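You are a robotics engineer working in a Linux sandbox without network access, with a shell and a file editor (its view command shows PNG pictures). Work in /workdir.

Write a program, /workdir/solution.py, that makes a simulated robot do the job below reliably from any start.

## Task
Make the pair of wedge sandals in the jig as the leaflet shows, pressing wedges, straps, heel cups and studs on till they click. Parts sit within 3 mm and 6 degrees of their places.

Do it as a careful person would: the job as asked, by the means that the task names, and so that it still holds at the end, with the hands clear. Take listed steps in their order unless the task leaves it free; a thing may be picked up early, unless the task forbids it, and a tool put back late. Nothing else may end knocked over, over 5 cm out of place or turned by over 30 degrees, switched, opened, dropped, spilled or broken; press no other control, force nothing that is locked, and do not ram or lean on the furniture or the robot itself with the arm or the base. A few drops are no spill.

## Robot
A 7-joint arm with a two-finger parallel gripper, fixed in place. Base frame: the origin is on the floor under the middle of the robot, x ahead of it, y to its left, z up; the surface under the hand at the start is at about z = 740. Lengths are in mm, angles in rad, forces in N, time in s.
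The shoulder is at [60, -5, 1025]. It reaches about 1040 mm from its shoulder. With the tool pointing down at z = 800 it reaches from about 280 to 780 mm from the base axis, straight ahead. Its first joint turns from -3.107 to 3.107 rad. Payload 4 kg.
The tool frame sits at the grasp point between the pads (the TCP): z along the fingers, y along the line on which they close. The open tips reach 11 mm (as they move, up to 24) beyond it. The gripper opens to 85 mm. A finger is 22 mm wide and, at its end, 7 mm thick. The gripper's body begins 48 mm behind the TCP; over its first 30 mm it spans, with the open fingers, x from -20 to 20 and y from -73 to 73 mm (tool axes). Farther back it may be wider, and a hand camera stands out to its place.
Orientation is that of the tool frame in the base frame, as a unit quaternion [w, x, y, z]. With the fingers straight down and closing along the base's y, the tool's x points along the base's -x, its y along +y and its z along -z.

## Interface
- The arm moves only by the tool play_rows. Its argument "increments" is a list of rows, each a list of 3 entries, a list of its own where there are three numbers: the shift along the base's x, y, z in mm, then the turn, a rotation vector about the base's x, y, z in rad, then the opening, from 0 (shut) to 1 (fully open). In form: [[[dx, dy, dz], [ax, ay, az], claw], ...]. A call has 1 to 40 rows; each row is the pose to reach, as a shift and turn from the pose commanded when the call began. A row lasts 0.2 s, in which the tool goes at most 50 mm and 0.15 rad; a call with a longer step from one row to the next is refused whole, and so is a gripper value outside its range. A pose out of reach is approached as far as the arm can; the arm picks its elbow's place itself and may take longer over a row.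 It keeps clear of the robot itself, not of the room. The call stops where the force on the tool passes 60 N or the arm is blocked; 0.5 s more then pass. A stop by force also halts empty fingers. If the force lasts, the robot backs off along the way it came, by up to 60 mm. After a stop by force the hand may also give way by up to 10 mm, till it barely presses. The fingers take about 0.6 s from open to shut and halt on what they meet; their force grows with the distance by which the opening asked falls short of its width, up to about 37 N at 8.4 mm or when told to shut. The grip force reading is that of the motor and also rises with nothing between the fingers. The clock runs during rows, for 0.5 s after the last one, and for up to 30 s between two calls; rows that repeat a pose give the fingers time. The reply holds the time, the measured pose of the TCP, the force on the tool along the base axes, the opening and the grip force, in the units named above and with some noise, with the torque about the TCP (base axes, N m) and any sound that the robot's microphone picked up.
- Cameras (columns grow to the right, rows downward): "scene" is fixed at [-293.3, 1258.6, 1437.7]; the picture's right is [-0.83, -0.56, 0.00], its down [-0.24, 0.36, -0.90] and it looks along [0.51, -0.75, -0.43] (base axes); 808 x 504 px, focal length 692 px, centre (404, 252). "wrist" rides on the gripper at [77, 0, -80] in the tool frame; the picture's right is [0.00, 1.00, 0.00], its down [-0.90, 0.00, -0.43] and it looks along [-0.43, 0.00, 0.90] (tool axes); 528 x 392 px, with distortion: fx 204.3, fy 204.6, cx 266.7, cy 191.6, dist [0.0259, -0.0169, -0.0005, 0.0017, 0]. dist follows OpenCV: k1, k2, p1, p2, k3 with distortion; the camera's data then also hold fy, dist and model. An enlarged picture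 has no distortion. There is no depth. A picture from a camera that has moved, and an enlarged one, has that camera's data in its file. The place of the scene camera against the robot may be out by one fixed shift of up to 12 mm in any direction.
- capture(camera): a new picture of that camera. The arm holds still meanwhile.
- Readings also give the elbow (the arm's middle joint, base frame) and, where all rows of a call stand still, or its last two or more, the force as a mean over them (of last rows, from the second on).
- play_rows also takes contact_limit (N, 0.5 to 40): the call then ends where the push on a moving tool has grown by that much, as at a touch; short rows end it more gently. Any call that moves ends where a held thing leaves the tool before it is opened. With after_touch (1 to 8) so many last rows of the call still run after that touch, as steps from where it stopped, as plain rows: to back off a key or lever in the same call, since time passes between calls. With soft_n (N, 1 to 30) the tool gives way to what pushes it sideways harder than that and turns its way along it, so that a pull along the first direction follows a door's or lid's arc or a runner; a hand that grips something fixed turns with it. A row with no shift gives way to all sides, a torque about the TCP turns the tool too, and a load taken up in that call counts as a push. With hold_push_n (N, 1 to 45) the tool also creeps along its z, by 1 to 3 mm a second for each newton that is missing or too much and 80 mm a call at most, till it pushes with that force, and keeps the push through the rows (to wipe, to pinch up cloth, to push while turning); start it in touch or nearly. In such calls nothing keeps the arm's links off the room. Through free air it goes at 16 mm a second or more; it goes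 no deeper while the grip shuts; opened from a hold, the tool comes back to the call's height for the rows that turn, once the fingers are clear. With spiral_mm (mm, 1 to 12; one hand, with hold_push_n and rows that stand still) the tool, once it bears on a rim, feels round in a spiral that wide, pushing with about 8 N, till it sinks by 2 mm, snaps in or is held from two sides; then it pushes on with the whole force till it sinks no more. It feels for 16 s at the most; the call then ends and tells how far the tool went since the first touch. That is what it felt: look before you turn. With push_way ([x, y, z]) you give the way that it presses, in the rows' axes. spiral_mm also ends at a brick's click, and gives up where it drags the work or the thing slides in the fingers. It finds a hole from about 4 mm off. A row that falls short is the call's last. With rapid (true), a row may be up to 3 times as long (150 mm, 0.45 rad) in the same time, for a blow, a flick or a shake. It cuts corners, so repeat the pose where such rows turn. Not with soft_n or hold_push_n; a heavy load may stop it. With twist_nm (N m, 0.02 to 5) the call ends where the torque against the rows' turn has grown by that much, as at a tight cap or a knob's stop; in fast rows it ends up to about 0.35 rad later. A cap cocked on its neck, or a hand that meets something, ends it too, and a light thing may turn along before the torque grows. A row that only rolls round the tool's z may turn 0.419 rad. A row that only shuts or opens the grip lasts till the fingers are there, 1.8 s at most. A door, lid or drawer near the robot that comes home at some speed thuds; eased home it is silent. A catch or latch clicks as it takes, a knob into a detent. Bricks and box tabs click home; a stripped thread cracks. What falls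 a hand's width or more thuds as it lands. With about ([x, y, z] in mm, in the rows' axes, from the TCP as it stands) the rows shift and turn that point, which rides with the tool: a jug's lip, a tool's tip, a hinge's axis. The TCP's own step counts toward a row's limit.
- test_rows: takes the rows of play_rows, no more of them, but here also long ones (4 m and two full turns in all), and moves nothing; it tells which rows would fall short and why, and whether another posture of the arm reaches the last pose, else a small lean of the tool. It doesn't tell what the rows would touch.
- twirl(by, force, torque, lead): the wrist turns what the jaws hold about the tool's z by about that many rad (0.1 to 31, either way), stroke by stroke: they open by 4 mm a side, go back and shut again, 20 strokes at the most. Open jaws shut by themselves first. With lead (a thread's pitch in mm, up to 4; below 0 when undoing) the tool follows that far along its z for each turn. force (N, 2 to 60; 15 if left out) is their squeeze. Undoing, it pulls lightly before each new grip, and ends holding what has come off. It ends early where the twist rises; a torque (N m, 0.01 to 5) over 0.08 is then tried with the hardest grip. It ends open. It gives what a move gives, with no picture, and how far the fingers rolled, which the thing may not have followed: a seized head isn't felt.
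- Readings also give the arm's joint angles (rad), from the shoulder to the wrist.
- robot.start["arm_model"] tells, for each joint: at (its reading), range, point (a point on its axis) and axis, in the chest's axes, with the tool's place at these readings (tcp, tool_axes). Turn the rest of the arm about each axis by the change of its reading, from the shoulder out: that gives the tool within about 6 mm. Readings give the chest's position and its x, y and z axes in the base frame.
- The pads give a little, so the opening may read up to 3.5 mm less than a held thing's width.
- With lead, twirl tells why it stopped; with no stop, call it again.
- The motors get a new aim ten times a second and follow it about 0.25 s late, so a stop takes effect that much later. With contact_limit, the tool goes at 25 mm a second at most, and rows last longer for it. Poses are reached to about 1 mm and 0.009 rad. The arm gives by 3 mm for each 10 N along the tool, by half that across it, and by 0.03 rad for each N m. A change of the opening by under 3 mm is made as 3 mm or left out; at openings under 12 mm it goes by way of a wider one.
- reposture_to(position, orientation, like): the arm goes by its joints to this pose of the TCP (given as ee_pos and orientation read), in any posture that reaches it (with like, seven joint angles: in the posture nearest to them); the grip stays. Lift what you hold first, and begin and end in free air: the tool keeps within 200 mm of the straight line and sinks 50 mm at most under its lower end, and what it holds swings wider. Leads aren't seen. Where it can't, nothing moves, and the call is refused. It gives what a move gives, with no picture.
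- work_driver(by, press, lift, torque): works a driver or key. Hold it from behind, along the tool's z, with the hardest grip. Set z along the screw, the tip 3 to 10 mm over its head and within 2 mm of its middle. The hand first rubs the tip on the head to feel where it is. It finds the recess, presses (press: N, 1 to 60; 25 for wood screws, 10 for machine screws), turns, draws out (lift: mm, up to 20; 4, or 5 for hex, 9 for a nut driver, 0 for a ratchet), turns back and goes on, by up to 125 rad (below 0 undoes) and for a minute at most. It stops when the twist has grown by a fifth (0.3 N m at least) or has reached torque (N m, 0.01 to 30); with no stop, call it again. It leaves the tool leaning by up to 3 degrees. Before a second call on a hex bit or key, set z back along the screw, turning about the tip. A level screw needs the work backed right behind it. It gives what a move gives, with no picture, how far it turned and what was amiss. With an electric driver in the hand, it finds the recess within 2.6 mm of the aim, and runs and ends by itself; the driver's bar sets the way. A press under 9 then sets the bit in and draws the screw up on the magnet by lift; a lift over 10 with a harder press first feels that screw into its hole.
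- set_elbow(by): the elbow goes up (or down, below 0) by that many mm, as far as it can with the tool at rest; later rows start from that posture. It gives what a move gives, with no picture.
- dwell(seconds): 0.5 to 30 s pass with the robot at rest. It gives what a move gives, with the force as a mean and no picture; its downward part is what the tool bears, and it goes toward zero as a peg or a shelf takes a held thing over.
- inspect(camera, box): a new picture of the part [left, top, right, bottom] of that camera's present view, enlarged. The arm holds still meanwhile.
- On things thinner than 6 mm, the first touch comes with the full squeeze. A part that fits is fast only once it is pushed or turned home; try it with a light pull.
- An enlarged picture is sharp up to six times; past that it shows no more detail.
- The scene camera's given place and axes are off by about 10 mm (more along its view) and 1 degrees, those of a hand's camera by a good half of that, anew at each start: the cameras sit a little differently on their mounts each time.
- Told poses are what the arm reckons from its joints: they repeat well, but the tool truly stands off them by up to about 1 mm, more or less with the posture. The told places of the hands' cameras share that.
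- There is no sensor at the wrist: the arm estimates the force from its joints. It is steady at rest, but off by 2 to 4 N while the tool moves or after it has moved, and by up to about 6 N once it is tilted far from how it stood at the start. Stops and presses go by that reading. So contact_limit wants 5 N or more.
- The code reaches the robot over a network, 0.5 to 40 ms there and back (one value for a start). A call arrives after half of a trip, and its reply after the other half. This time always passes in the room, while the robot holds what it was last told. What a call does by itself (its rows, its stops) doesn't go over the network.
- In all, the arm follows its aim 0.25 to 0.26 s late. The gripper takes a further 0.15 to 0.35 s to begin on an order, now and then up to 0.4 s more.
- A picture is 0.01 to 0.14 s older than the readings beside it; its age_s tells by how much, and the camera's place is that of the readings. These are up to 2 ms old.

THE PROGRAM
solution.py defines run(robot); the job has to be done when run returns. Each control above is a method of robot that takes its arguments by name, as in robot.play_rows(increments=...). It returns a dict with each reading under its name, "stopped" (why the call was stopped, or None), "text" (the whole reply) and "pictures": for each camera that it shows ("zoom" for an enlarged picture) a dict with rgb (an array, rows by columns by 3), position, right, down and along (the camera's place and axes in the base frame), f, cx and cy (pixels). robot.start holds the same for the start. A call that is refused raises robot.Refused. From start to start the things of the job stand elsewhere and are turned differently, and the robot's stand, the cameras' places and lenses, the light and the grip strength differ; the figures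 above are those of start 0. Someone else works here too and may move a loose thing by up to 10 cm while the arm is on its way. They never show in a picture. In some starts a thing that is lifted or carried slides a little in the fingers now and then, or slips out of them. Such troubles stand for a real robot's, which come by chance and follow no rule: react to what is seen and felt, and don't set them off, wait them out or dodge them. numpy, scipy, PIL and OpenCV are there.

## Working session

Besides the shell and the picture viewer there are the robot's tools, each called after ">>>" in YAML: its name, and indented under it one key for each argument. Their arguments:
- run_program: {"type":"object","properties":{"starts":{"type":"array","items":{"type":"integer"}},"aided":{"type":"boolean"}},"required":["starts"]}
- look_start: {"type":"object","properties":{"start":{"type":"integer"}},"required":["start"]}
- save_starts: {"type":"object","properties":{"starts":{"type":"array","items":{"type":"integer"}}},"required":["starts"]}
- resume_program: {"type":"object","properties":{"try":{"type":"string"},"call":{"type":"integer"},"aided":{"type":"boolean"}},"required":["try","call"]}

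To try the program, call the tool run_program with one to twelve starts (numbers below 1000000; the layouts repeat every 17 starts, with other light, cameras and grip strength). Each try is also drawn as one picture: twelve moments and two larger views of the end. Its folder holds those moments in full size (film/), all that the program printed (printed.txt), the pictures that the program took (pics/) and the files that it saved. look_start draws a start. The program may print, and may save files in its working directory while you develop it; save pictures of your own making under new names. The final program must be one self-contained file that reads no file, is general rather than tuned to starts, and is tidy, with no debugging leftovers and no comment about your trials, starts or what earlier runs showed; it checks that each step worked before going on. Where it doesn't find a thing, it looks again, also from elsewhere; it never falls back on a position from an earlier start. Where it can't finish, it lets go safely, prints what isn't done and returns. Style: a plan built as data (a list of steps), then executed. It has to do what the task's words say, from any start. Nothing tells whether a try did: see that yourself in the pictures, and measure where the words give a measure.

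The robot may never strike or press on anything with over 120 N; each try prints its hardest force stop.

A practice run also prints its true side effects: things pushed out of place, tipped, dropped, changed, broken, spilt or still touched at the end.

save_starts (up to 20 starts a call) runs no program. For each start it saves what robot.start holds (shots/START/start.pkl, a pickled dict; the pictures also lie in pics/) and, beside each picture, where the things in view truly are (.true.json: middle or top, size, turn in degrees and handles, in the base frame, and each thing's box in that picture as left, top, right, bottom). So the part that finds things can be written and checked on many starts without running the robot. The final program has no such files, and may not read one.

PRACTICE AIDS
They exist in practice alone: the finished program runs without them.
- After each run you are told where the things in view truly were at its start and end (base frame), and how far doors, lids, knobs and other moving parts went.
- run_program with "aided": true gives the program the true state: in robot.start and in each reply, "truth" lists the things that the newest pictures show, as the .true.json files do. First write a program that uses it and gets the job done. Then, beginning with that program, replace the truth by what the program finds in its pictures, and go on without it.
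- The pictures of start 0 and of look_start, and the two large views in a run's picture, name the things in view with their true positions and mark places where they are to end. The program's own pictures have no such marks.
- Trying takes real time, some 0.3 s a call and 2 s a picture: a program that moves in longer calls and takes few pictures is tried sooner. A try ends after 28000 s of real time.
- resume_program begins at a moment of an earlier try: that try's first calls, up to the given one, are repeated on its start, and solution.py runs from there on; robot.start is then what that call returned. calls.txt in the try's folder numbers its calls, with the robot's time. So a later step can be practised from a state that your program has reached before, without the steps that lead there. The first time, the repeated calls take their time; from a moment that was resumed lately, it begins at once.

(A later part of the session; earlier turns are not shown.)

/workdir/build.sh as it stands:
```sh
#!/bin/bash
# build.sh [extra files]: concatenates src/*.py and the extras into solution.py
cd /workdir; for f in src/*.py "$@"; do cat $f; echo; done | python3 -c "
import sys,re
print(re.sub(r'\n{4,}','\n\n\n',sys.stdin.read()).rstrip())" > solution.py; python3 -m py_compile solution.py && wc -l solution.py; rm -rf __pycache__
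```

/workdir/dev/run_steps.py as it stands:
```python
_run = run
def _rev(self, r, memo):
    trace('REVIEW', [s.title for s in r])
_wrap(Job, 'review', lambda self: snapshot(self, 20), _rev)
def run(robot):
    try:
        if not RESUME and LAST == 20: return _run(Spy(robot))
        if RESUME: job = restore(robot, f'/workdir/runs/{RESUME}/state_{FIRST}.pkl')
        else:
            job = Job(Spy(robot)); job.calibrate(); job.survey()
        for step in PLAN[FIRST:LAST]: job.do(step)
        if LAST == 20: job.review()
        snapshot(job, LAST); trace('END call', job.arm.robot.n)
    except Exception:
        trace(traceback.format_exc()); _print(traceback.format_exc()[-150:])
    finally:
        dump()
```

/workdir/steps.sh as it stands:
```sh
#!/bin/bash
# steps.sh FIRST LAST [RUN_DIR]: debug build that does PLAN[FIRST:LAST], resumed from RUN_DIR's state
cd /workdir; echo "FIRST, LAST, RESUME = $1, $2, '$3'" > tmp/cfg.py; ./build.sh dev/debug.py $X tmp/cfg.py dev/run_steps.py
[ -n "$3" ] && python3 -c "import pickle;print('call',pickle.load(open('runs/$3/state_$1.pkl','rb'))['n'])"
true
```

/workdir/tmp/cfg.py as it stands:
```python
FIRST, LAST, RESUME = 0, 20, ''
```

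```bash
cd /workdir && cat src/f_arm.py src/g_planner.py
```

```text
# ----------------------------------------------------------------------------------- arm

DOWN = turn(x=np.pi)
SHOULDER = np.array([60.0, 0.0, 1025.0])
UPPER_ARM, FOREARM, HAND = 420.8, 314.3, 309.5
WIDEST = 85.0
CLEAR_FIELD = unit([-0.14, 0, 1])
ROW_LENGTH, ROW_TURN, ROWS_A_CALL = 47.0, 0.14, 21
FINGER = loft([level(rectangle(-x, x, inner, outer), -back) for back, x, inner, outer in (
    (0, 11, 0, 7), (12, 11, 0, 8), (37, 11, 0, 19), (39, 20, 1, 25), (52, 20, 1, 31), (66, 20, 0, 31))])
PALM = prism(rectangle(-20, 20, -62, 62), -85, -52)
BODY = joined([PALM, prism(circle(47), -360, -72),
               prism(rectangle(45, 95, -20, 20), -100, -62), prism(rectangle(-57, -35, -25, 25), -110, -66)])
FINGER_POINTS = np.vstack([FINGER.edges[:, 0], thinned(cloud(FINGER), 7),
                           thinned(cloud(prism(rectangle(-11, 11, 0, 7), -9, 0)), 3)])
BODY_POINTS = np.vstack([BODY.edges[:, 0], thinned(cloud(BODY), 18)])


class Trouble(Exception):
    """Something did not go as planned; the step has to be taken up anew."""


class Missing(Trouble):
    """A part is nowhere to be found."""


class FellShort(Trouble):
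    """The arm could not get to a pose."""


def fingertip(width):
    """How far the fingertips reach beyond the TCP."""
    return np.sqrt(57.15 ** 2 - (np.clip(width, 0, WIDEST) / 2 - 5) ** 2) - 32.6


def fingers(points, width):
    """Points of one finger, given from the middle of its tip's inner edge, for both fingers."""
    one = points + np.stack([0 * width, width / 2, fingertip(width)], -1)[..., None, :]
    return np.concatenate([one, one * [-1, -1, 1]], -2)


def azimuth(point):
    return np.arctan2(point[1] - SHOULDER[1], point[0] - SHOULDER[0])


def posture(tool):
    """The joint angles for tool poses, with the elbow straight up."""
    wrist = tool[..., :3, 3] - HAND * tool[..., :3, 2] - SHOULDER
    span = np.linalg.norm(wrist, axis=-1)
    bend = np.clip((span ** 2 - UPPER_ARM ** 2 - FOREARM ** 2) / (2 * UPPER_ARM * FOREARM), -1, 1)
    q1, q4 = np.arctan2(wrist[..., 1], wrist[..., 0]), np.arccos(bend)
    q2 = np.arccos(wrist[..., 2] / span) - np.arctan2(FOREARM * np.sin(q4), UPPER_ARM + FOREARM * bend)
    forearm = Rotation.from_euler("ZY", np.stack([q1, q2 + q4], -1).reshape(-1, 2))
    m = forearm.inv().as_matrix().reshape(*q1.shape, 3, 3) @ tool[..., :3, :3]
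    q5, q6 = -np.arctan2(m[..., 1, 2], m[..., 0, 2]), np.arccos(np.clip(m[..., 2, 2], -1, 1))
    return np.stack([q1, q2, 0 * q1, q4, q5, q6, np.arctan2(m[..., 2, 1], m[..., 2, 0])], -1)


def tool_pose(q):
    upper = shift(*SHOULDER) @ turn(z=q[0]) @ turn(y=q[1]) @ shift(z=UPPER_ARM)
    lower = upper @ turn(y=q[3]) @ shift(z=FOREARM)
    return lower @ turn(z=-q[4]) @ turn(y=q[5]) @ turn(z=np.pi - q[6]) @ shift(z=HAND)


def reachable(tool):
    """Whether the arm gets there well within its joints' ranges and with its wrist bent."""
    q = posture(tool)
    return ((q > [-2.6, -0.1, -1, 0.25, -1.9, 0.22, -2.7]) & (q < [2.6, 2.1, 1, 2.47, 1.9, 1.92, 2.7])).all(-1)


def first_reachable(poses):
    return next((pose for pose in poses if reachable(pose)), poses[-1])


def in_rows(path, length=ROW_LENGTH):
    """Poses along a path, after its first, that are one row apart."""
    apart = [max(distance / length, angle / ROW_TURN, 1e-6) for distance, angle in map(difference, path, path[1:])]
    run, path = np.cumsum([0] + apart), np.array(path)
    at = np.linspace(0, run[-1], int(np.ceil(run[-1])) + 1)[1:]
    turns = Slerp(run, Rotation.from_matrix(path[:, :3, :3]))(at).as_matrix()
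    places = np.transpose([np.interp(at, run, path[:, k, 3]) for k in range(3)])
    return list(map(frame, turns, places))


class Arm:
    """Moves the arm and works its camera. load: the thing held, with its pose in the tool's frame."""

    def __init__(self, robot):
        self.robot, self.opening, self.load, self.held_width, self.sounds = robot, WIDEST, None, np.inf, []
        self.read(robot.start)
        self.aim = self.tool
        self.lens = picture = robot.start["pictures"]["wrist"]
        axes = Rotation.from_matrix(np.transpose([picture[k] for k in ("right", "down", "along")]))
        self.mount = inverse(self.tool) @ frame(axes.as_matrix(), picture["position"])
        self.blue = table_tint(picture["rgb"])

    def read(self, reply):
        self.tool = frame(Rotation.from_quat(np.roll(reply["orientation"], -1)).as_matrix(), reply["ee_pos"])
        self.joints, self.width = np.array(reply["joint angles"]), reply["grip_width"]
        self.force, self.squeeze = np.array(reply["force"]), reply["grip_force"]
        self.sounds += [word for word in ("snap", "pop") if word in str(reply.get("heard"))]
        return reply

    @property
    def holding(self):
        return self.load is not None and self.squeeze > 2 and self.width > max(self.held_width - 4, 2)

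    @property
    def clicked(self):
        return self.sounds[-1:] == ["snap"]

    def play(self, poses, **options):
        """Plays the poses as rows, in as many calls as it takes. Tells why they stopped early, if they did.

        Rows count from the pose last commanded; `aim` keeps track of that.
        """
        for first in range(0, len(poses), ROWS_A_CALL):
            batch = poses[first:first + ROWS_A_CALL]
            rows = [[(pose[:3, 3] - self.aim[:3, 3]).tolist(), rotation_vector(pose @ inverse(self.aim)).tolist(),
                     float(self.opening / WIDEST)] for pose in batch]
            reply = self.read(self.robot.play_rows(increments=rows, **options))
            stopped, short = reply["stopped"], any("out of reach" in key for key in reply)
            self.aim = batch[-1].copy()
            if stopped or "hold_push_n" in options:
                self.aim[2, 3] = self.tool[2, 3]
            self.aim = between(self.aim, self.tool, 0.2 if close(self.aim, self.tool, 2, 0.015) else 1)
            if stopped:
                self.held_width = np.inf if "left the tool" in stopped else self.held_width
                return stopped
            if short:
                raise FellShort("the arm fell short")

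    def move(self, poses):
        """Follows the poses; where the arm falls short, it raises its elbow and goes on."""
        try:
            stopped = self.play(poses)
        except FellShort:
            self.read(self.robot.set_elbow(by=200))
            nearest = np.argmin([np.dot(difference(pose, self.tool), [1, 300]) for pose in poses[:-1]])
            stopped = self.play(in_rows([self.aim] + poses[nearest + 1:]) + poses[-1:])
        if stopped:
            raise Trouble(stopped)

    def line(self, goal, length=ROW_LENGTH):
        self.move(in_rows([self.aim, goal], length) + [goal])

    def lower(self, goal, creep):
        """Goes down to the goal, slowly for the last mm, till it touches. Tells whether it did."""
        near = [shift(z=creep) @ goal] if self.aim[2, 3] > goal[2, 3] + creep + 1 else []
        rows = (in_rows([self.aim] + near, 5) if near else []) + in_rows((near or [self.aim]) + [goal], 1.2)
        return bool(self.play(rows, contact_limit=6))

    def push(self, force, **options):
        """Bears straight down with this force for a moment. Tells how far the tool sank."""
        height = self.tool[2, 3]
        self.play([self.aim] * 5, hold_push_n=float(force), push_way=[0, 0, -1], **options)
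        return height - self.tool[2, 3]

    def grip(self, opening):
        self.opening = np.clip(opening, 0, WIDEST)
        self.play([self.aim])

    def take(self, thing, opening):
        """Shuts the fingers to this opening on a thing."""
        self.grip(opening)
        self.load, self.held_width = Thing(thing.kind, inverse(self.tool) @ thing.pose), self.width

    def unwind(self, goal):
        """Goes to a pose in free air by the joints, to take up the usual posture there."""
        quaternion = np.roll(Rotation.from_matrix(goal[:3, :3]).as_quat(), 1)
        self.read(self.robot.reposture_to(position=goal[:3, 3].tolist(), orientation=quaternion.tolist(),
                                          like=posture(goal).tolist()))
        self.aim = self.tool

    def travel(self, goal, terrain):
        """Rises clear of the terrain, swings over as the joints would, and comes down on the goal.

        It draws in towards the shoulder on the way where that saves height or reach,
        and goes more gently with a part in the hand.
        """
        start, end = posture(self.tool), posture(goal)
        roll = self.joints[6] + self.joints[4] - start[4]
        start[6] = roll + wrap(start[6] - roll)
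        swing = np.array([tool_pose(q) for q in np.linspace(start, end, 3 + int(abs(end - start).max() / 0.04))])
        share = np.linspace(0, 1, len(swing))
        inward = unit((SHOULDER - swing[:, :3, 3]) * [1, 1, 0]) * np.minimum(5 * share * (1 - share), 1)[:, None]
        points = np.vstack([BODY_POINTS, fingers(FINGER_POINTS, self.width), fingers(FINGER_POINTS, self.opening)]
                           + ([apply(self.load.pose, thinned(self.load.kind.points, 8))] if self.load else []))
        options = []
        for pull in np.array([0, 0.15, 0.3]) * difference(self.tool, goal)[0]:
            path = swing.copy()
            path[:, :3, 3] += pull * inward
            lift = terrain.lift(np.array([apply(pose, points) for pose in path]))
            path[:, 2, 3] += lift
            options.append((lift.max() + 0.7 * pull + 500 * np.mean(~reachable(path)), lift, list(path)))
        _, lift, path = min(options, key=lambda option: option[0])
        pace = np.clip(self.load.kind.radius, 14, 26) if self.load else ROW_LENGTH
        rise = in_rows([self.aim, path[0]], pace) + path[:1] if lift[0] > 3 else []
        fall = path[-1:] + in_rows([path[-1], goal], pace) if lift[-1] > 3 else []
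        across = in_rows([path[0] if rise else self.aim, *path[1:-1], path[-1] if fall else goal], pace)
        self.move(rise + across + fall + [goal])

    def visit(self, viewpoint, terrain):
        """Travels to a viewpoint, or as near as the arm gets."""
        with suppress(FellShort):
            self.travel(viewpoint, terrain)

    def viewpoint(self, target, distance, lean=0.0, lean_to=0.0, spin=0.0):
        """The tool pose that has the target amid the camera's clear field.

        lean_to, where the fingers lean to, and spin, where the camera is, count from straight outward.
        """
        rotation = turn(z=azimuth(target) + lean_to) @ turn(y=-lean) @ turn(z=spin - lean_to) @ DOWN
        return shift(*target - apply(rotation, self.mount[:3, 3] + distance * CLEAR_FIELD)) @ rotation

    def view(self, points=None):
        """An enlarged picture that just holds the points, or all that the camera sees."""
        camera, size = self.tool @ self.mount, np.array(self.lens["rgb"].shape[1::-1])
        low, high = np.zeros(2), size
        if points is not None:
            local = apply(inverse(camera), points)
            pixels = local[:, :2] / np.maximum(local[:, 2:], 10) * self.lens["f"] + [self.lens["cx"], self.lens["cy"]]
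            pixels = np.clip(pixels, 0, size)
            extent = size * max((np.ptp(pixels, axis=0) / size).max(), 1 / 6)
            low = np.clip((pixels.min(0) + pixels.max(0) - extent) / 2, 0, size - extent)
            high = low + extent
        reply = self.robot.inspect(camera="wrist", box=[int(round(v)) for v in (*low, *high)])
        hand = fingers(FINGER.triangles.reshape(-1, 3), self.width).reshape(-1, 3, 3)
        view = View(reply["pictures"]["zoom"], camera, apply(self.tool, np.vstack([hand, PALM.triangles])), self.blue)
        self.blue = view.blue
        return view

# ------------------------------------------------------------------------------- planner

LEANS = np.radians([0, 13, -13, 26, -26, 38, -38, 45, -45, 52, -52])
MOST_LEAN = np.radians(60)
YAWS = np.arange(12) * np.pi / 6
SWIVELS = np.linspace(-0.3, 0.3, 21)
PAD, TIP_GAP, SIDE_GAP, DROP, HOP = 11.0, 0.6, 5.0, 8.0, 6.0


class Grasp(NamedTuple):
    """The tool's pose in a thing's frame, with the thing's width between the pads."""
    pose: np.ndarray
    width: float
    price: float
    to_seat: bool

    @property
    def opening(self):
        return np.clip(self.width + 2 * SIDE_GAP, 13, WIDEST)


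def grasps_on(kind, pose, floor):
    """All ways to take a thing that lies at this pose, with the fingertips off the floor."""
    found, points = [], apply(pose, kind.points[::1 + len(kind.points) // 15000])
    for pinch in kind.pinches:
        point, y = apply(pose, pinch.point), pose[:3, :3] @ unit(pinch.axis)
        if abs(y[2]) > 0.5:
            continue
        near = points[abs((points - point) @ y) < pinch.reach] - point
        across = near[np.linalg.norm(np.cross(near, y), axis=1) < 4] @ y
        room = point[2] - floor - TIP_GAP - abs(y[2]) * (np.ptp(across) / 2 + SIDE_GAP + 7)
        for lean in LEANS:
            z = apply(turn(*y * lean), unit(y * y[2] - UP))
            x = np.cross(y, z) * (-1 if np.cross(y, z)[2] > 0 else 1)
            side = np.clip((room + pinch.depth * z[2]) / max(-x[2], 1e-6), min(pinch.depth, PAD), PAD)
            share = min(1, room / -(pinch.depth * z[2] + side * x[2]))
            if share < 0.25:
                continue
            tips = share * (pinch.depth * z + side * x) - PAD * x if lean else share * pinch.depth * z
            held = near[(abs((near - tips) @ x) < PAD) & ((near - tips) @ z < 0)] - tips
            if len(held) < 10 or np.ptp(held @ y) > WIDEST - 5:
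                continue
            ways = np.outer(np.cos(SWIVELS), y) + np.outer(np.sin(SWIVELS), x)
            closing = ways[np.argmin(np.ptp(held @ ways.T, axis=0) + 6 * abs(SWIVELS))] if np.ptp(across) < 8 else y
            held = held @ closing
            position = point + tips + closing * (held.min() + held.max()) / 2 - z * fingertip(np.ptp(held))
            found += [Grasp(inverse(pose) @ frame(np.c_[np.cross(way, z), way, z], position), np.ptp(held),
                            pinch.price + 6 * (1 - share), pinch.to_seat) for way in (closing, -closing)]
    return found


def prices(kind, grasps, poses, terrain):
    """The price of each grasp on a thing at each of the poses, which are all tilted alike."""
    held = np.array([grasp.pose for grasp in grasps])
    tools = np.array(poses)[:, None] @ held
    opened = fingers(FINGER_POINTS, np.array([grasp.opening for grasp in grasps]))
    shut = fingers(FINGER_POINTS, np.array([grasp.width for grasp in grasps]))
    itself = Terrain([Thing(kind, poses[0])], terrain.floor)
    fine = (itself.clearance(placed(tools[0], opened), 1) > 0) & (itself.clearance(placed(tools[0], BODY_POINTS), 1) > 4)
    fine = fine & (tools[..., 2, 2] < -np.cos(MOST_LEAN)) & reachable(tools) & reachable(shift(z=70) @ tools)
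    result = np.full(fine.shape, np.inf)
    for row, tool, chosen in zip(result, tools, fine):
        if chosen.any():
            tool = tool[chosen]
            tips, body = placed(tool, np.hstack([opened[chosen], shut[chosen]])), placed(tool, BODY_POINTS)
            q = posture(tool)
            price = (3 * (terrain.clearance(tips, 4) < 0) + 1.0 * (terrain.clearance(tips, 8) < 0)
                     + 1.0 * (terrain.clearance(body, 22) < 15) + 2 * np.arccos(-tool[:, 2, 2].clip(-1, 1)) ** 2
                     + 0.1 * abs(q[:, 6]) + 2 * (q[:, 5] < 0.3) + 2 * (q[:, 5] > 1.75) + 2 * (q[:, 3] < 0.45))
            row[chosen] = np.where((terrain.clearance(tips, 1) > 0) & (terrain.clearance(body, 8) > 5), price, np.inf)
    return result


class Move(NamedTuple):
    """One carry of a part: to its seat, or to a resting place for a new grip. price: of the whole way."""
    price: float
    grasp: Grasp = None
    goal: np.ndarray = None
    seats: bool = False


NO_MOVE = Move(np.inf)


class Route:
    """The cheapest ways to get a sort of part to one of some like seats, by way of free spots."""

    def __init__(self, kind, seats, spots, terrain):
        self.kind, self.seats, self.spots, self.terrain, self.known = kind, seats, spots, terrain, {}
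        self.rests = [self.around(align(down, -UP) @ symmetry) for down in kind.downs if spots
                      for symmetry in (kind.symmetries if abs(down[2]) < 0.5 else [np.eye(4)])]
        self.rest_grasps = [grasps_on(kind, poses[0], terrain.floor) for poses in self.rests]

    def around(self, rotation):
        """The part tilted like this, on each spot and facing each way."""
        return [self.kind.standing(turn(z=yaw) @ rotation, spot) for spot in self.spots for yaw in YAWS]

    def placing(self, grasps, poses, gap):
        return prices(self.kind, grasps, shift(z=gap) @ poses, self.terrain)

    def taking(self, grasps, poses, terrain):
        """Those grasps that can take the part from any of the poses, and their prices at each."""
        if not grasps:
            return [], None
        price = prices(self.kind, grasps, poses, terrain) + [grasp.price for grasp in grasps]
        useful = np.isfinite(price).any(0)
        return [grasp for grasp, use in zip(grasps, useful) if use], price[:, useful]

    def onward(self, grasps, hops, slack=0.0):
        """The price from each grasp on: for each of the seats, then for each resting pose."""
        lean = np.arccos([np.clip(-grasp.pose[2, 2], -1, 1) for grasp in grasps])
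        allowed = np.array([grasp.to_seat for grasp in grasps]) & (lean < self.kind.seat_lean + 0.1 * (slack > 0))
        seating = self.placing(grasps, self.seats, min(slack, 2)) + 12 * lean ** 2
        resting = [self.placing(grasps, poses, slack) + HOP + self.remaining(n, hops - 1)[:, None]
                   for n, poses in enumerate(self.rests) if hops]
        return np.vstack([np.where(allowed, seating, np.inf)] + resting)

    def remaining(self, n, hops):
        """The price of the way on from each resting pose of one sort."""
        if (n, hops) not in self.known:
            grasps, price = self.taking(self.rest_grasps[n], self.rests[n], self.terrain)
            self.known[n, hops] = ((price + self.onward(grasps, hops).min(0)).min(1) if grasps
                                   else np.full(len(self.rests[n]), np.inf))
        return self.known[n, hops]

    def choice(self, grasps, goals, total, origin):
        """The best move by a table of prices; a goal far from the part's present pose costs more."""
        total = total + [[apart(origin, goal)] for goal in goals[:len(total)]]
        row, n = np.unravel_index(np.argmin(total), total.shape)
        return Move(total[row, n], grasps[n], goals[row], any(goals[row] is seat for seat in self.seats))

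    def cheapest(self, grasps, price, origin, slack):
        best, goals = NO_MOVE, sum(self.rests, self.seats)
        for hops in range(3):
            if best.price - price.min() > hops * HOP:
                move = self.choice(grasps, goals, price + self.onward(grasps, hops, slack), origin)
                best = move if move.price < best.price else best
        return best

    def tumble(self, grasps, price, origin):
        """A move that leaves the part as near to a proper rest as a grip allows, to tip over into it."""
        proper = np.vstack([apply(symmetry, self.kind.downs) for symmetry in self.kind.symmetries])
        for down in sorted([*proper, *directions(300)], key=lambda down: -max(proper @ down)):
            goals = self.around(align(down, -UP))
            total = price + 10 * HOP + self.placing(grasps, goals, DROP) if goals else np.inf
            if np.isfinite(total).any():
                return self.choice(grasps, goals, total, origin)
        return NO_MOVE

    def from_pose(self, pose, floor, terrain, tool, spurned=()):
        """The first move for a part that lies somewhere; if need be, one that ends with a small drop.

        spurned: poses of the tool at which a grip has failed.
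        """
        def bias(goal):
            return apart(tool, goal) + 4 * sum(close(goal, failed, 6, 0.2) for failed in spurned)

        own = grasps_on(self.kind, pose, floor)
        for slack, offered in ((0, own), (0, sum(self.rest_grasps, own)), (DROP, sum(self.rest_grasps, own))):
            grasps, price = self.taking(offered, [pose], terrain)
            if grasps:
                price = price + [2 * slack + bias(pose @ grasp.pose) for grasp in grasps]
                move = self.cheapest(grasps, price, pose, slack)
                if move.grasp:
                    return move
        return self.tumble(grasps, price, pose) if grasps else NO_MOVE

    def from_hand(self, planned, load, tool):
        """The next move for a part in the hand; the grasp as planned stands in for one that is near it."""
        held, pose = planned._replace(pose=inverse(load.pose)), tool @ load.pose
        tries = [(planned, 0.0), (held, 2.0)][::1 if close(held.pose, planned.pose, 3, 0.12) else -1]
        for grasp, slack in tries + [(held, DROP + 2)]:
            move = self.cheapest([grasp], np.zeros(1), pose, slack)
            if move.grasp:
                return move._replace(grasp=held)
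        move = self.tumble([held], np.zeros(1), pose)
        if not move.grasp:
            raise Trouble("there is nowhere to put the part")
        return move


def apart(a, b):
    """A price for the way between two poses, that keeps a plan from wavering."""
    distance, angle = difference(a, b)
    return min(distance / 150, 1) + min(2 * angle, 1) + distance / 1000 + 0.1 * angle
```

```bash
cd /workdir && time python3 dev/t4.py 17 18 20 21 23 24 2>&1 | tail -30
```

```text
17: 21s F2 R2
18: 21s F2 R2
20: 23s F2 R2
21: 20s F2 R2 MISS left toe strap[654.0, 516.0, 753.0] t95; N=0 left toe strap: ; N=2 right toe strap: [655. 519. 751.] t90 s0.57; N=3 narrow strap: [502.   1. 770.] t6 s0.50;
23: 23s F2 R2
24: 23s F2 R2
real	1m8.491s
user	2m11.100s
sys	0m0.737s
```

```bash
cd /workdir && ./steps.sh 0 20
```

```text
2172 solution.py
```

>>> run_program:
  starts: [18,20,21,25,26,27,28,29]

```text
start 18: the program ran to its end; ended at 1244 s after 739 calls; force stops 0; side effects: none; picture: runs/042_start18/film.png
truly, at the start (base frame, mm): left outsole middle [452.0, 289.0, 752.0], turned -93.0 degrees; left midsole middle [444.0, 397.0, 744.0], turned -89.0 degrees; large flower middle [638.0, 204.0, 743.0], turned -86.0 degrees; small flower middle [699.0, 482.0, 743.0], turned -174.0 degrees; right outsole middle [438.0, -112.0, 752.0], turned -91.0 degrees; right midsole middle [450.0, -209.0, 744.0], turned -90.0 degrees; large flower middle [640.0, -13.0, 743.0], turned -90.0 degrees; small flower middle [731.0, 171.0, 743.0], turned 98.0 degrees; left cork wedge middle [418.0, 583.0, 758.0], turned -173.0 degrees; left toe strap middle [609.0, 608.0, 751.0], turned -154.0 degrees; narrow strap middle [737.0, 401.0, 749.0], turned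 -19.0 degrees; instep strap middle [732.0, 259.0, 750.0], turned 129.0 degrees; heel cup middle [638.0, 128.0, 761.0], turned -101.0 degrees; flower stud middle [707.0, 95.0, 746.0], turned -37.0 degrees; right cork wedge middle [469.0, -400.0, 758.0], turned -164.0 degrees; right toe strap middle [711.0, -230.0, 751.0], turned -28.0 degrees
truly, at the end (base frame, mm): left outsole middle [459.0, 158.0, 762.0], turned -90.0 degrees; left midsole middle [459.0, 158.0, 762.0], turned -90.0 degrees; large flower middle [522.0, 157.0, 824.0], turned -90.0 degrees; small flower middle [522.0, 42.0, 831.0], turned 90.0 degrees; right outsole middle [459.0, 41.0, 762.0], turned -90.0 degrees; right midsole middle [459.0, 41.0, 762.0], turned -90.0 degrees; large flower middle [522.0, 42.0, 824.0], turned -89.0 degrees; small flower middle [522.0, 157.0, 831.0], turned 89.0 degrees; left cork wedge middle [459.0, 158.0, 785.0], turned -90.0 degrees; left toe strap middle [522.0, 157.0, 807.0], turned -90.0 degrees; narrow strap middle [472.0, 37.0, 805.0], turned -90.0 degrees; instep strap middle [425.0, 37.0, 815.0], turned 90.0 degrees; heel cup middle [363.0, 161.0, 814.0], turned -90.0 degrees; flower stud middle [522.0, 157.0, 841.0], turned -45.0 degrees; right cork wedge middle [459.0, 41.0, 785.0], turned -90.0 degrees; right toe strap middle [522.0, 42.0, 808.0], turned 90.0 degrees
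left midsole: stopped in row 8: the held thing left the tool; the commanded pose is now the measured one
right midsole: stopped in row 6: the held thing left the tool; the commanded pose is now the measured one
left toe strap: stopped in row 4: the held thing left the tool; the commanded pose is now the measured one
left toe strap: stopped in row 14: the held thing left the tool; the commanded pose is now the measured one
right toe strap: stopped in row 11: the held thing left the tool; the commanded pose is now the measured one
right small flower: stopped in row 15: the held thing left the tool; the commanded pose is now the measured one
Both sandals are made.

start 20: the program ran to its end; ended at 1186 s after 669 calls; force stops 0; side effects: none; picture: runs/042_start20/film.png
truly, at the start (base frame, mm): left outsole middle [422.0, 352.0, 752.0], turned -90.0 degrees; left midsole middle [465.0, 456.0, 744.0], turned -92.0 degrees; large flower middle [703.0, 478.0, 743.0], turned 22.0 degrees; small flower middle [615.0, 127.0, 743.0], turned -33.0 degrees; right outsole middle [413.0, -35.0, 752.0], turned -78.0 degrees; right midsole middle [450.0, -159.0, 744.0], turned -90.0 degrees; large flower middle [709.0, 72.0, 743.0], turned -78.0 degrees; small flower middle [739.0, 238.0, 743.0], turned 151.0 degrees; left cork wedge middle [458.0, 636.0, 758.0], turned 40.0 degrees; left toe strap middle [771.0, 599.0, 751.0], turned 153.0 degrees; narrow strap middle [641.0, 284.0, 752.0], turned -179.0 degrees; instep strap middle [726.0, 157.0, 750.0], turned -62.0 degrees; heel cup middle [635.0, 206.0, 761.0], turned -77.0 degrees; flower stud middle [750.0, 303.0, 746.0], turned 107.0 degrees; right cork wedge middle [411.0, -350.0,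 758.0], turned -154.0 degrees; right toe strap middle [697.0, -122.0, 751.0], turned -150.0 degrees
truly, at the end (base frame, mm): left outsole middle [459.0, 208.0, 762.0], turned -90.0 degrees; left midsole middle [459.0, 208.0, 762.0], turned -91.0 degrees; large flower middle [521.0, 93.0, 824.0], turned 13.0 degrees; small flower middle [522.0, 207.0, 831.0], turned -30.0 degrees; right outsole middle [458.0, 92.0, 762.0], turned -90.0 degrees; right midsole middle [458.0, 92.0, 762.0], turned -90.0 degrees; large flower middle [522.0, 206.0, 824.0], turned -91.0 degrees; small flower middle [521.0, 93.0, 831.0], turned 151.0 degrees; left cork wedge middle [459.0, 208.0, 785.0], turned -91.0 degrees; left toe strap middle [522.0, 206.0, 808.0], turned -91.0 degrees; narrow strap middle [472.0, 212.0, 805.0], turned 89.0 degrees; instep strap middle [425.0, 213.0, 815.0], turned -91.0 degrees; heel cup middle [363.0, 211.0, 814.0], turned -90.0 degrees; flower stud middle [521.0, 93.0, 841.0], turned 102.0 degrees; right cork wedge middle [458.0, 92.0, 785.0], turned -90.0 degrees; right toe strap middle [521.0, 93.0, 808.0], turned -90.0 degrees
right midsole: stopped in row 6: the held thing left the tool; the commanded pose is now the measured one
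right large flower: stopped in row 4: the held thing left the tool; the commanded pose is now the measured one
Both sandals are made.

start 21: the program ran to its end; ended at 1215 s after 703 calls; force stops 0; side effects: none; picture: runs/042_start21/film.png
truly, at the start (base frame, mm): left outsole middle [440.0, 259.0, 752.0], turned -92.0 degrees; left midsole middle [450.0, 359.0, 744.0], turned -90.0 degrees; large flower middle [813.0, 301.0, 743.0], turned -166.0 degrees; small flower middle [721.0, 215.0, 743.0], turned 93.0 degrees; right outsole middle [438.0, -141.0, 752.0], turned -90.0 degrees; right midsole middle [453.0, -252.0, 744.0], turned -93.0 degrees; large flower middle [643.0, -28.0, 743.0], turned -4.0 degrees; small flower middle [717.0, 165.0, 743.0], turned -12.0 degrees; left cork wedge middle [444.0, 529.0, 758.0], turned -45.0 degrees; left toe strap middle [654.0, 516.0, 753.0], turned 86.0 degrees; narrow strap middle [624.0, 320.0, 754.0], turned 177.0 degrees; instep strap middle [745.0, 68.0, 750.0], turned 179.0 degrees; heel cup middle [664.0, 80.0, 761.0], turned -101.0 degrees; flower stud middle [760.0, 2.0, 746.0], turned 102.0 degrees; right cork wedge middle [435.0, -362.0, 758.0], turned -93.0 degrees; right toe strap middle [740.0, -287.0, 751.0], turned 170.0 degrees
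truly, at the end (base frame, mm): large flower middle [522.0, -5.0, 824.0], turned 168.0 degrees; small flower middle [522.0, -6.0, 831.0], turned 91.0 degrees; right outsole middle [459.0, -8.0, 762.0], turned -89.0 degrees; right midsole middle [459.0, -8.0, 762.0], turned -89.0 degrees; large flower middle [521.0, 109.0, 824.0], turned 13.0 degrees; small flower middle [522.0, 109.0, 831.0], turned -30.0 degrees; left cork wedge middle [459.0, 109.0, 785.0], turned -90.0 degrees; left toe strap middle [522.0, 108.0, 808.0], turned -90.0 degrees; narrow strap middle [472.0, -12.0, 805.0], turned -89.0 degrees; instep strap middle [425.0, -13.0, 815.0], turned -89.0 degrees; heel cup middle [363.0, 110.0, 814.0], turned -90.0 degrees; flower stud middle [522.0, -5.0, 841.0], turned 106.0 degrees; right cork wedge middle [459.0, -8.0, 785.0], turned -89.0 degrees; right toe strap middle [522.0, -5.0, 808.0], turned -89.0 degrees; narrow strap middle [472.0, 113.0, 805.0], turned -90.0 degrees; instep strap middle [425.0, 113.0, 815.0], turned 90.0 degrees
left toe strap: stopped in row 11: the held thing left the tool; the commanded pose is now the measured one
right instep strap: stopped in row 14: the held thing left the tool; the commanded pose is now the measured one
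left large flower: stopped in row 7: the held thing left the tool; the commanded pose is now the measured one
Both sandals are made.

start 25: the program ran to its end; ended at 1267 s after 737 calls; force stops 0; side effects: none; picture: runs/042_start25/film.png
truly, at the start (base frame, mm): left outsole middle [430.0, 298.0, 752.0], turned 87.0 degrees; left midsole middle [433.0, 412.0, 744.0], turned -95.0 degrees; large flower middle [660.0, 169.0, 743.0], turned -76.0 degrees; small flower middle [751.0, 360.0, 743.0], turned 55.0 degrees; right outsole middle [425.0, -91.0, 752.0], turned -86.0 degrees; right midsole middle [455.0, -213.0, 744.0], turned -87.0 degrees; large flower middle [640.0, -13.0, 743.0], turned -90.0 degrees; small flower middle [752.0, -27.0, 743.0], turned -108.0 degrees; left cork wedge middle [454.0, 572.0, 758.0], turned -64.0 degrees; left toe strap middle [672.0, 410.0, 753.0], turned 62.0 degrees; narrow strap middle [741.0, 203.0, 749.0], turned 81.0 degrees; instep strap middle [635.0, 147.0, 754.0], turned 16.0 degrees; heel cup middle [731.0, 91.0, 761.0], turned -27.0 degrees; flower stud middle [678.0, 299.0, 746.0], turned -118.0 degrees; right cork wedge middle [455.0, -384.0, 758.0], turned 125.0 degrees; right toe strap middle [674.0, -171.0, 751.0], turned -98.0 degrees
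truly, at the end (base frame, mm): left outsole middle [458.0, 158.0, 762.0], turned -90.0 degrees; left midsole middle [458.0, 158.0, 762.0], turned -90.0 degrees; large flower middle [521.0, 156.0, 824.0], turned -90.0 degrees; small flower middle [521.0, 44.0, 831.0], turned 31.0 degrees; right outsole middle [458.0, 42.0, 762.0], turned -90.0 degrees; right midsole middle [458.0, 42.0, 762.0], turned -89.0 degrees; large flower middle [521.0, 44.0, 824.0], turned -90.0 degrees; small flower middle [521.0, 156.0, 831.0], turned -91.0 degrees; left cork wedge middle [458.0, 158.0, 785.0], turned -90.0 degrees; left toe strap middle [521.0, 157.0, 808.0], turned -90.0 degrees; narrow strap middle [471.0, 38.0, 805.0], turned 91.0 degrees; instep strap middle [424.0, 37.0, 815.0], turned 91.0 degrees; heel cup middle [362.0, 39.0, 814.0], turned -89.0 degrees; flower stud middle [521.0, 157.0, 841.0], turned -134.0 degrees; right cork wedge middle [458.0, 42.0, 785.0], turned -89.0 degrees; right toe strap middle [521.0, 44.0, 808.0], turned 91.0 degrees
left wedge: the part slipped out
right toe strap: stopped in row 9: the held thing left the tool; the commanded pose is now the measured one
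left instep strap: stopped in row 21: the held thing left the tool; the commanded pose is now the measured one
right heel cup: the part has moved
left large flower: stopped in row 4: the held thing left the tool; the commanded pose is now the measured one
Both sandals are made.

start 26: the program ran to its end; ended at 1174 s after 688 calls; force stops 0; side effects: none; picture: runs/042_start26/film.png
truly, at the start (base frame, mm): left outsole middle [427.0, 285.0, 752.0], turned -81.0 degrees; left midsole middle [441.0, 414.0, 744.0], turned -91.0 degrees; large flower middle [702.0, 520.0, 743.0], turned 180.0 degrees; small flower middle [737.0, 16.0, 743.0], turned 82.0 degrees; right outsole middle [429.0, -85.0, 752.0], turned -94.0 degrees; right midsole middle [441.0, -211.0, 744.0], turned -89.0 degrees; large flower middle [640.0, -13.0, 743.0], turned -90.0 degrees; small flower middle [657.0, 140.0, 743.0], turned 62.0 degrees; left cork wedge middle [427.0, 600.0, 758.0], turned -40.0 degrees; left toe strap middle [623.0, 614.0, 753.0], turned 130.0 degrees; narrow strap middle [682.0, 224.0, 749.0], turned 123.0 degrees; instep strap middle [821.0, 393.0, 750.0], turned -120.0 degrees; heel cup middle [715.0, -174.0, 761.0], turned 43.0 degrees; flower stud middle [693.0, 286.0, 746.0], turned -55.0 degrees; right cork wedge middle [425.0, -396.0, 758.0], turned -11.0 degrees; right toe strap middle [552.0, -405.0, 751.0], turned -99.0 degrees
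truly, at the end (base frame, mm): left outsole middle [458.0, 158.0, 762.0], turned -91.0 degrees; left midsole middle [458.0, 157.0, 762.0], turned -91.0 degrees; large flower middle [522.0, 42.0, 824.0], turned 167.0 degrees; small flower middle [522.0, 42.0, 831.0], turned 89.0 degrees; right outsole middle [459.0, 41.0, 762.0], turned -90.0 degrees; right midsole middle [459.0, 41.0, 762.0], turned -90.0 degrees; large flower middle [521.0, 155.0, 824.0], turned -91.0 degrees; small flower middle [521.0, 156.0, 831.0], turned 88.0 degrees; left cork wedge middle [458.0, 158.0, 785.0], turned -91.0 degrees; left toe strap middle [521.0, 155.0, 808.0], turned -91.0 degrees; narrow strap middle [471.0, 162.0, 805.0], turned 89.0 degrees; instep strap middle [425.0, 37.0, 815.0], turned -90.0 degrees; heel cup middle [363.0, 39.0, 814.0], turned -90.0 degrees; flower stud middle [521.0, 155.0, 841.0], turned -61.0 degrees; right cork wedge middle [459.0, 41.0, 785.0], turned -90.0 degrees; right toe strap middle [522.0, 42.0, 808.0], turned -90.0 degrees
Both sandals are made.

start 27: the program ran to its end; ended at 1177 s after 653 calls; force stops 0; side effects: none; picture: runs/042_start27/film.png
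truly, at the start (base frame, mm): left outsole middle [391.0, 281.0, 752.0], turned -91.0 degrees; left midsole middle [393.0, 407.0, 744.0], turned -83.0 degrees; large flower middle [672.0, -53.0, 743.0], turned -44.0 degrees; small flower middle [684.0, 196.0, 743.0], turned 170.0 degrees; right outsole middle [400.0, -103.0, 752.0], turned -90.0 degrees; right midsole middle [400.0, -209.0, 744.0], turned -90.0 degrees; large flower middle [589.0, 142.0, 743.0], turned 100.0 degrees; small flower middle [705.0, -170.0, 743.0], turned 180.0 degrees; left cork wedge middle [338.0, 610.0, 758.0], turned 16.0 degrees; left toe strap middle [513.0, 579.0, 755.0], turned -63.0 degrees; narrow strap middle [660.0, 477.0, 749.0], turned -95.0 degrees; instep strap middle [585.0, 362.0, 755.0], turned -159.0 degrees; heel cup middle [707.0, 392.0, 761.0], turned 71.0 degrees; flower stud middle [608.0, 230.0, 746.0], turned -72.0 degrees; right cork wedge middle [409.0, -387.0, 758.0], turned 158.0 degrees; right toe strap middle [571.0, -115.0, 760.0], turned 82.0 degrees
truly, at the end (base frame, mm): left outsole middle [409.0, 159.0, 762.0], turned -90.0 degrees; left midsole middle [409.0, 159.0, 762.0], turned -90.0 degrees; large flower middle [471.0, 42.0, 824.0], turned -39.0 degrees; small flower middle [472.0, 158.0, 831.0], turned 149.0 degrees; right outsole middle [408.0, 41.0, 762.0], turned -90.0 degrees; right midsole middle [408.0, 41.0, 762.0], turned -90.0 degrees; large flower middle [472.0, 158.0, 824.0], turned 116.0 degrees; small flower middle [472.0, 42.0, 831.0], turned 149.0 degrees; left cork wedge middle [409.0, 159.0, 785.0], turned -90.0 degrees; left toe strap middle [472.0, 158.0, 808.0], turned -90.0 degrees; narrow strap middle [422.0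, 163.0, 805.0], turned -90.0 degrees; instep strap middle [375.0, 163.0, 815.0], turned 90.0 degrees; heel cup middle [312.0, 39.0, 814.0], turned -90.0 degrees; flower stud middle [472.0, 158.0, 841.0], turned -75.0 degrees; right cork wedge middle [408.0, 41.0, 785.0], turned -90.0 degrees; right toe strap middle [471.0, 42.0, 808.0], turned -90.0 degrees
right outsole: the part has moved
Both sandals are made.

start 28: the program ran to its end; ended at 1231 s after 682 calls; force stops 0; side effects: none; picture: runs/042_start28/film.png
truly, at the start (base frame, mm): left outsole middle [461.0, 242.0, 752.0], turned -95.0 degrees; left midsole middle [461.0, 384.0, 744.0], turned -87.0 degrees; large flower middle [652.0, 138.0, 743.0], turned 135.0 degrees; small flower middle [699.0, 55.0, 743.0], turned 88.0 degrees; right outsole middle [461.0, -154.0, 752.0], turned -89.0 degrees; right midsole middle [447.0, -258.0, 744.0], turned -93.0 degrees; large flower middle [735.0, -29.0, 743.0], turned 57.0 degrees; small flower middle [649.0, -42.0, 743.0], turned -5.0 degrees; left cork wedge middle [437.0, 529.0, 758.0], turned -71.0 degrees; left toe strap middle [684.0, 324.0, 751.0], turned -104.0 degrees; narrow strap middle [632.0, 590.0, 749.0], turned 22.0 degrees; instep strap middle [723.0, 148.0, 780.0], turned 93.0 degrees; heel cup middle [747.0, -142.0, 761.0], turned -55.0 degrees; flower stud middle [744.0, 420.0, 746.0], turned -178.0 degrees; right cork wedge middle [450.0, -365.0, 758.0], turned -90.0 degrees; right toe strap middle [512.0, -510.0, 751.0], turned -93.0 degrees
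truly, at the end (base frame, mm): large flower middle [521.0, 108.0, 824.0], turned 117.0 degrees; small flower middle [521.0, 109.0, 831.0], turned 91.0 degrees; right outsole middle [459.0, -9.0, 762.0], turned -91.0 degrees; right midsole middle [459.0, -9.0, 762.0], turned -91.0 degrees; large flower middle [522.0, -9.0, 824.0], turned 64.0 degrees; small flower middle [522.0, -9.0, 831.0], turned -30.0 degrees; left cork wedge middle [458.0, 109.0, 785.0], turned -89.0 degrees; left toe strap middle [521.0, 109.0, 808.0], turned -89.0 degrees; narrow strap middle [472.0, -14.0, 805.0], turned 90.0 degrees; instep strap middle [424.0, 113.0, 815.0], turned 91.0 degrees; heel cup middle [363.0, -10.0, 814.0], turned -91.0 degrees; flower stud middle [522.0, -9.0, 841.0], turned 176.0 degrees; right cork wedge middle [459.0, -9.0, 785.0], turned -90.0 degrees; right toe strap middle [522.0, -9.0, 808.0], turned -90.0 degrees; narrow strap middle [471.0, 113.0, 805.0], turned 91.0 degrees; instep strap middle [425.0, -13.0, 815.0], turned -90.0 degrees
left toe strap: stopped in row 16: the held thing left the tool; the commanded pose is now the measured one
right narrow strap: stopped in row 4: the held thing left the tool; the commanded pose is now the measured one
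Both sandals are made.

start 29: the program ran to its end; ended at 1195 s after 685 calls; force stops 0; side effects: none; picture: runs/042_start29/film.png
truly, at the start (base frame, mm): left outsole middle [444.0, 205.0, 752.0], turned -90.0 degrees; left midsole middle [457.0, 312.0, 744.0], turned -94.0 degrees; large flower middle [706.0, 114.0, 743.0], turned -137.0 degrees; small flower middle [735.0, -10.0, 743.0], turned -80.0 degrees; right outsole middle [436.0, -192.0, 752.0], turned -92.0 degrees; right midsole middle [464.0, -309.0, 744.0], turned -86.0 degrees; large flower middle [640.0, -113.0, 743.0], turned -90.0 degrees; small flower middle [753.0, -80.0, 744.0], turned -100.0 degrees; left cork wedge middle [424.0, 468.0, 758.0], turned -116.0 degrees; left toe strap middle [738.0, 484.0, 751.0], turned 123.0 degrees; narrow strap middle [822.0, 303.0, 749.0], turned -24.0 degrees; instep strap middle [601.0, 387.0, 755.0], turned 22.0 degrees; heel cup middle [740.0, 212.0, 761.0], turned 36.0 degrees; flower stud middle [643.0, 40.0, 746.0], turned 6.0 degrees; right cork wedge middle [457.0, -464.0, 758.0], turned 72.0 degrees; right toe strap middle [719.0, -215.0, 751.0], turned 160.0 degrees
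truly, at the end (base frame, mm): left outsole middle [459.0, 58.0, 762.0], turned -90.0 degrees; left midsole middle [459.0, 58.0, 762.0], turned -90.0 degrees; large flower middle [522.0, 57.0, 824.0], turned -141.0 degrees; small flower middle [522.0, 58.0, 831.0], turned -90.0 degrees; right outsole middle [459.0, -58.0, 762.0], turned -91.0 degrees; right midsole middle [459.0, -58.0, 762.0], turned -91.0 degrees; large flower middle [522.0, -58.0, 824.0], turned -39.0 degrees; small flower middle [522.0, -59.0, 831.0], turned -90.0 degrees; left cork wedge middle [459.0, 58.0, 785.0], turned -90.0 degrees; left toe strap middle [522.0, 57.0, 808.0], turned -90.0 degrees; narrow strap middle [472.0, -63.0, 805.0], turned -91.0 degrees; instep strap middle [425.0, 62.0, 815.0], turned 90.0 degrees; heel cup middle [363.0, -59.0, 814.0], turned -91.0 degrees; flower stud middle [522.0, 57.0, 841.0], turned 8.0 degrees; right cork wedge middle [459.0, -58.0, 785.0], turned -91.0 degrees; right toe strap middle [522.0, -58.0, 807.0], turned -91.0 degrees
left narrow strap: stopped in row 4: the held thing left the tool; the commanded pose is now the measured one
left narrow strap: stopped in row 18: the held thing left the tool; the commanded pose is now the measured one
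Both sandals are made.
```

View /workdir/runs/042_start25/film.png

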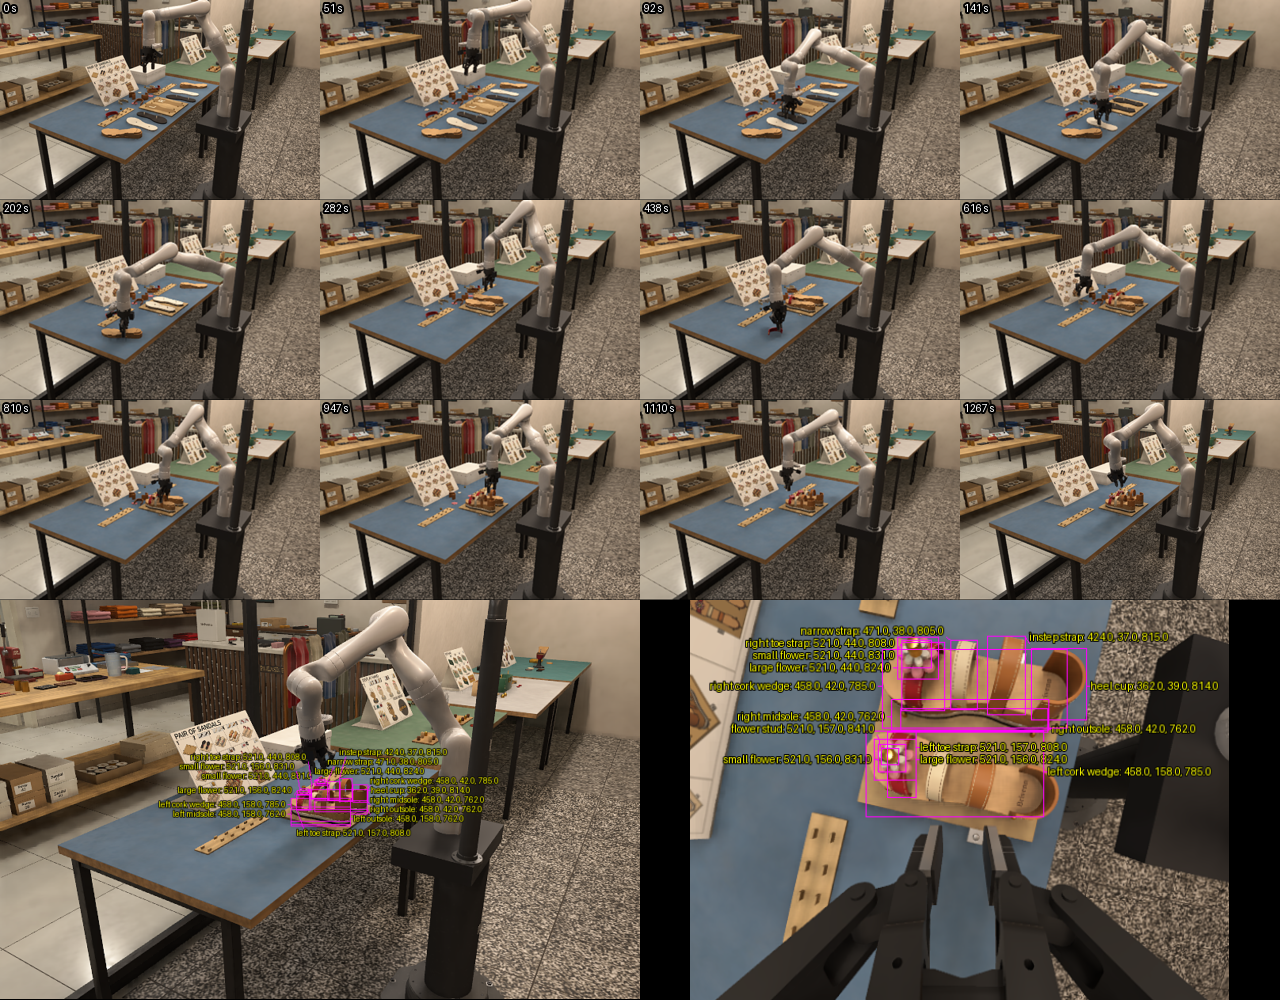

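```bash
cd /workdir; cp solution.py tmp/sol_042.py; mkdir -p bak && cp -r src bak/src_042; cat tv.sh; for s in 18 20 21 25 26 27 28 29; do echo "== $s"; grep -E "pop|HUNT|REVIEW|stopped by|set_" runs/042_start$s/trace.txt | cut -c1-200; done
```

```text
#!/bin/bash
# tv.sh RUN FROM_REGEX N [keep-regex]: events with view numbers
awk -v pat="$2" '$0~pat{f=1} f' /workdir/runs/$1/trace.txt | grep -E "view [0-9]|^!!|^STEP|PICK|REST|SEEN|HUNT|load sup|TOUCH|^      [-+~] .*(${4:-.})|FINAL|AIM" | sed -E 's/ +#[0-9]+ view ([0-9]+) f=[0-9]+/v\1/; s/ seen=[0-9.]+//; s/([0-9]{3})\.[0-9]+/\1/g; s/ +/ /g; s/ goal=.*//' | awk '/^v[0-9]/{printf "%s ", $0; next} {print}' | head -${3:-60} | cut -c1-140
== 18
      HUNT left toe strap 0s []
   #689 1165.5s play[5] d=[0. 0. 0.] {'hold_push_n': 28.0, 'push_way': [0, 0, -1]} p=[522.4, 156.7, 870.4] F=[-6.9, -3.9, 28.7] w=0.0/34   {'heard': 'snap, pop'}
REVIEW []
== 20
      HUNT large flower 0s []
REVIEW []
== 21
REVIEW []
== 25
REVIEW []
== 26
REVIEW []
== 27
      HUNT left toe strap 7s []
      HUNT left toe strap 0s []
REVIEW []
== 28
      HUNT right toe strap 0s []
      HUNT right toe strap 0s []
      HUNT right toe strap 0s []
      HUNT right toe strap 0s []
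REVIEW []
== 29
   #676 1178.4s play[5] d=[0. 0. 0.] {'hold_push_n': 28.0, 'push_way': [0, 0, -1]} p=[522.7, -57.8, 870.5] F=[-8.0, 1.9, 28.1] w=0.0/33   {'heard': 'snap, pop'}
REVIEW []
```

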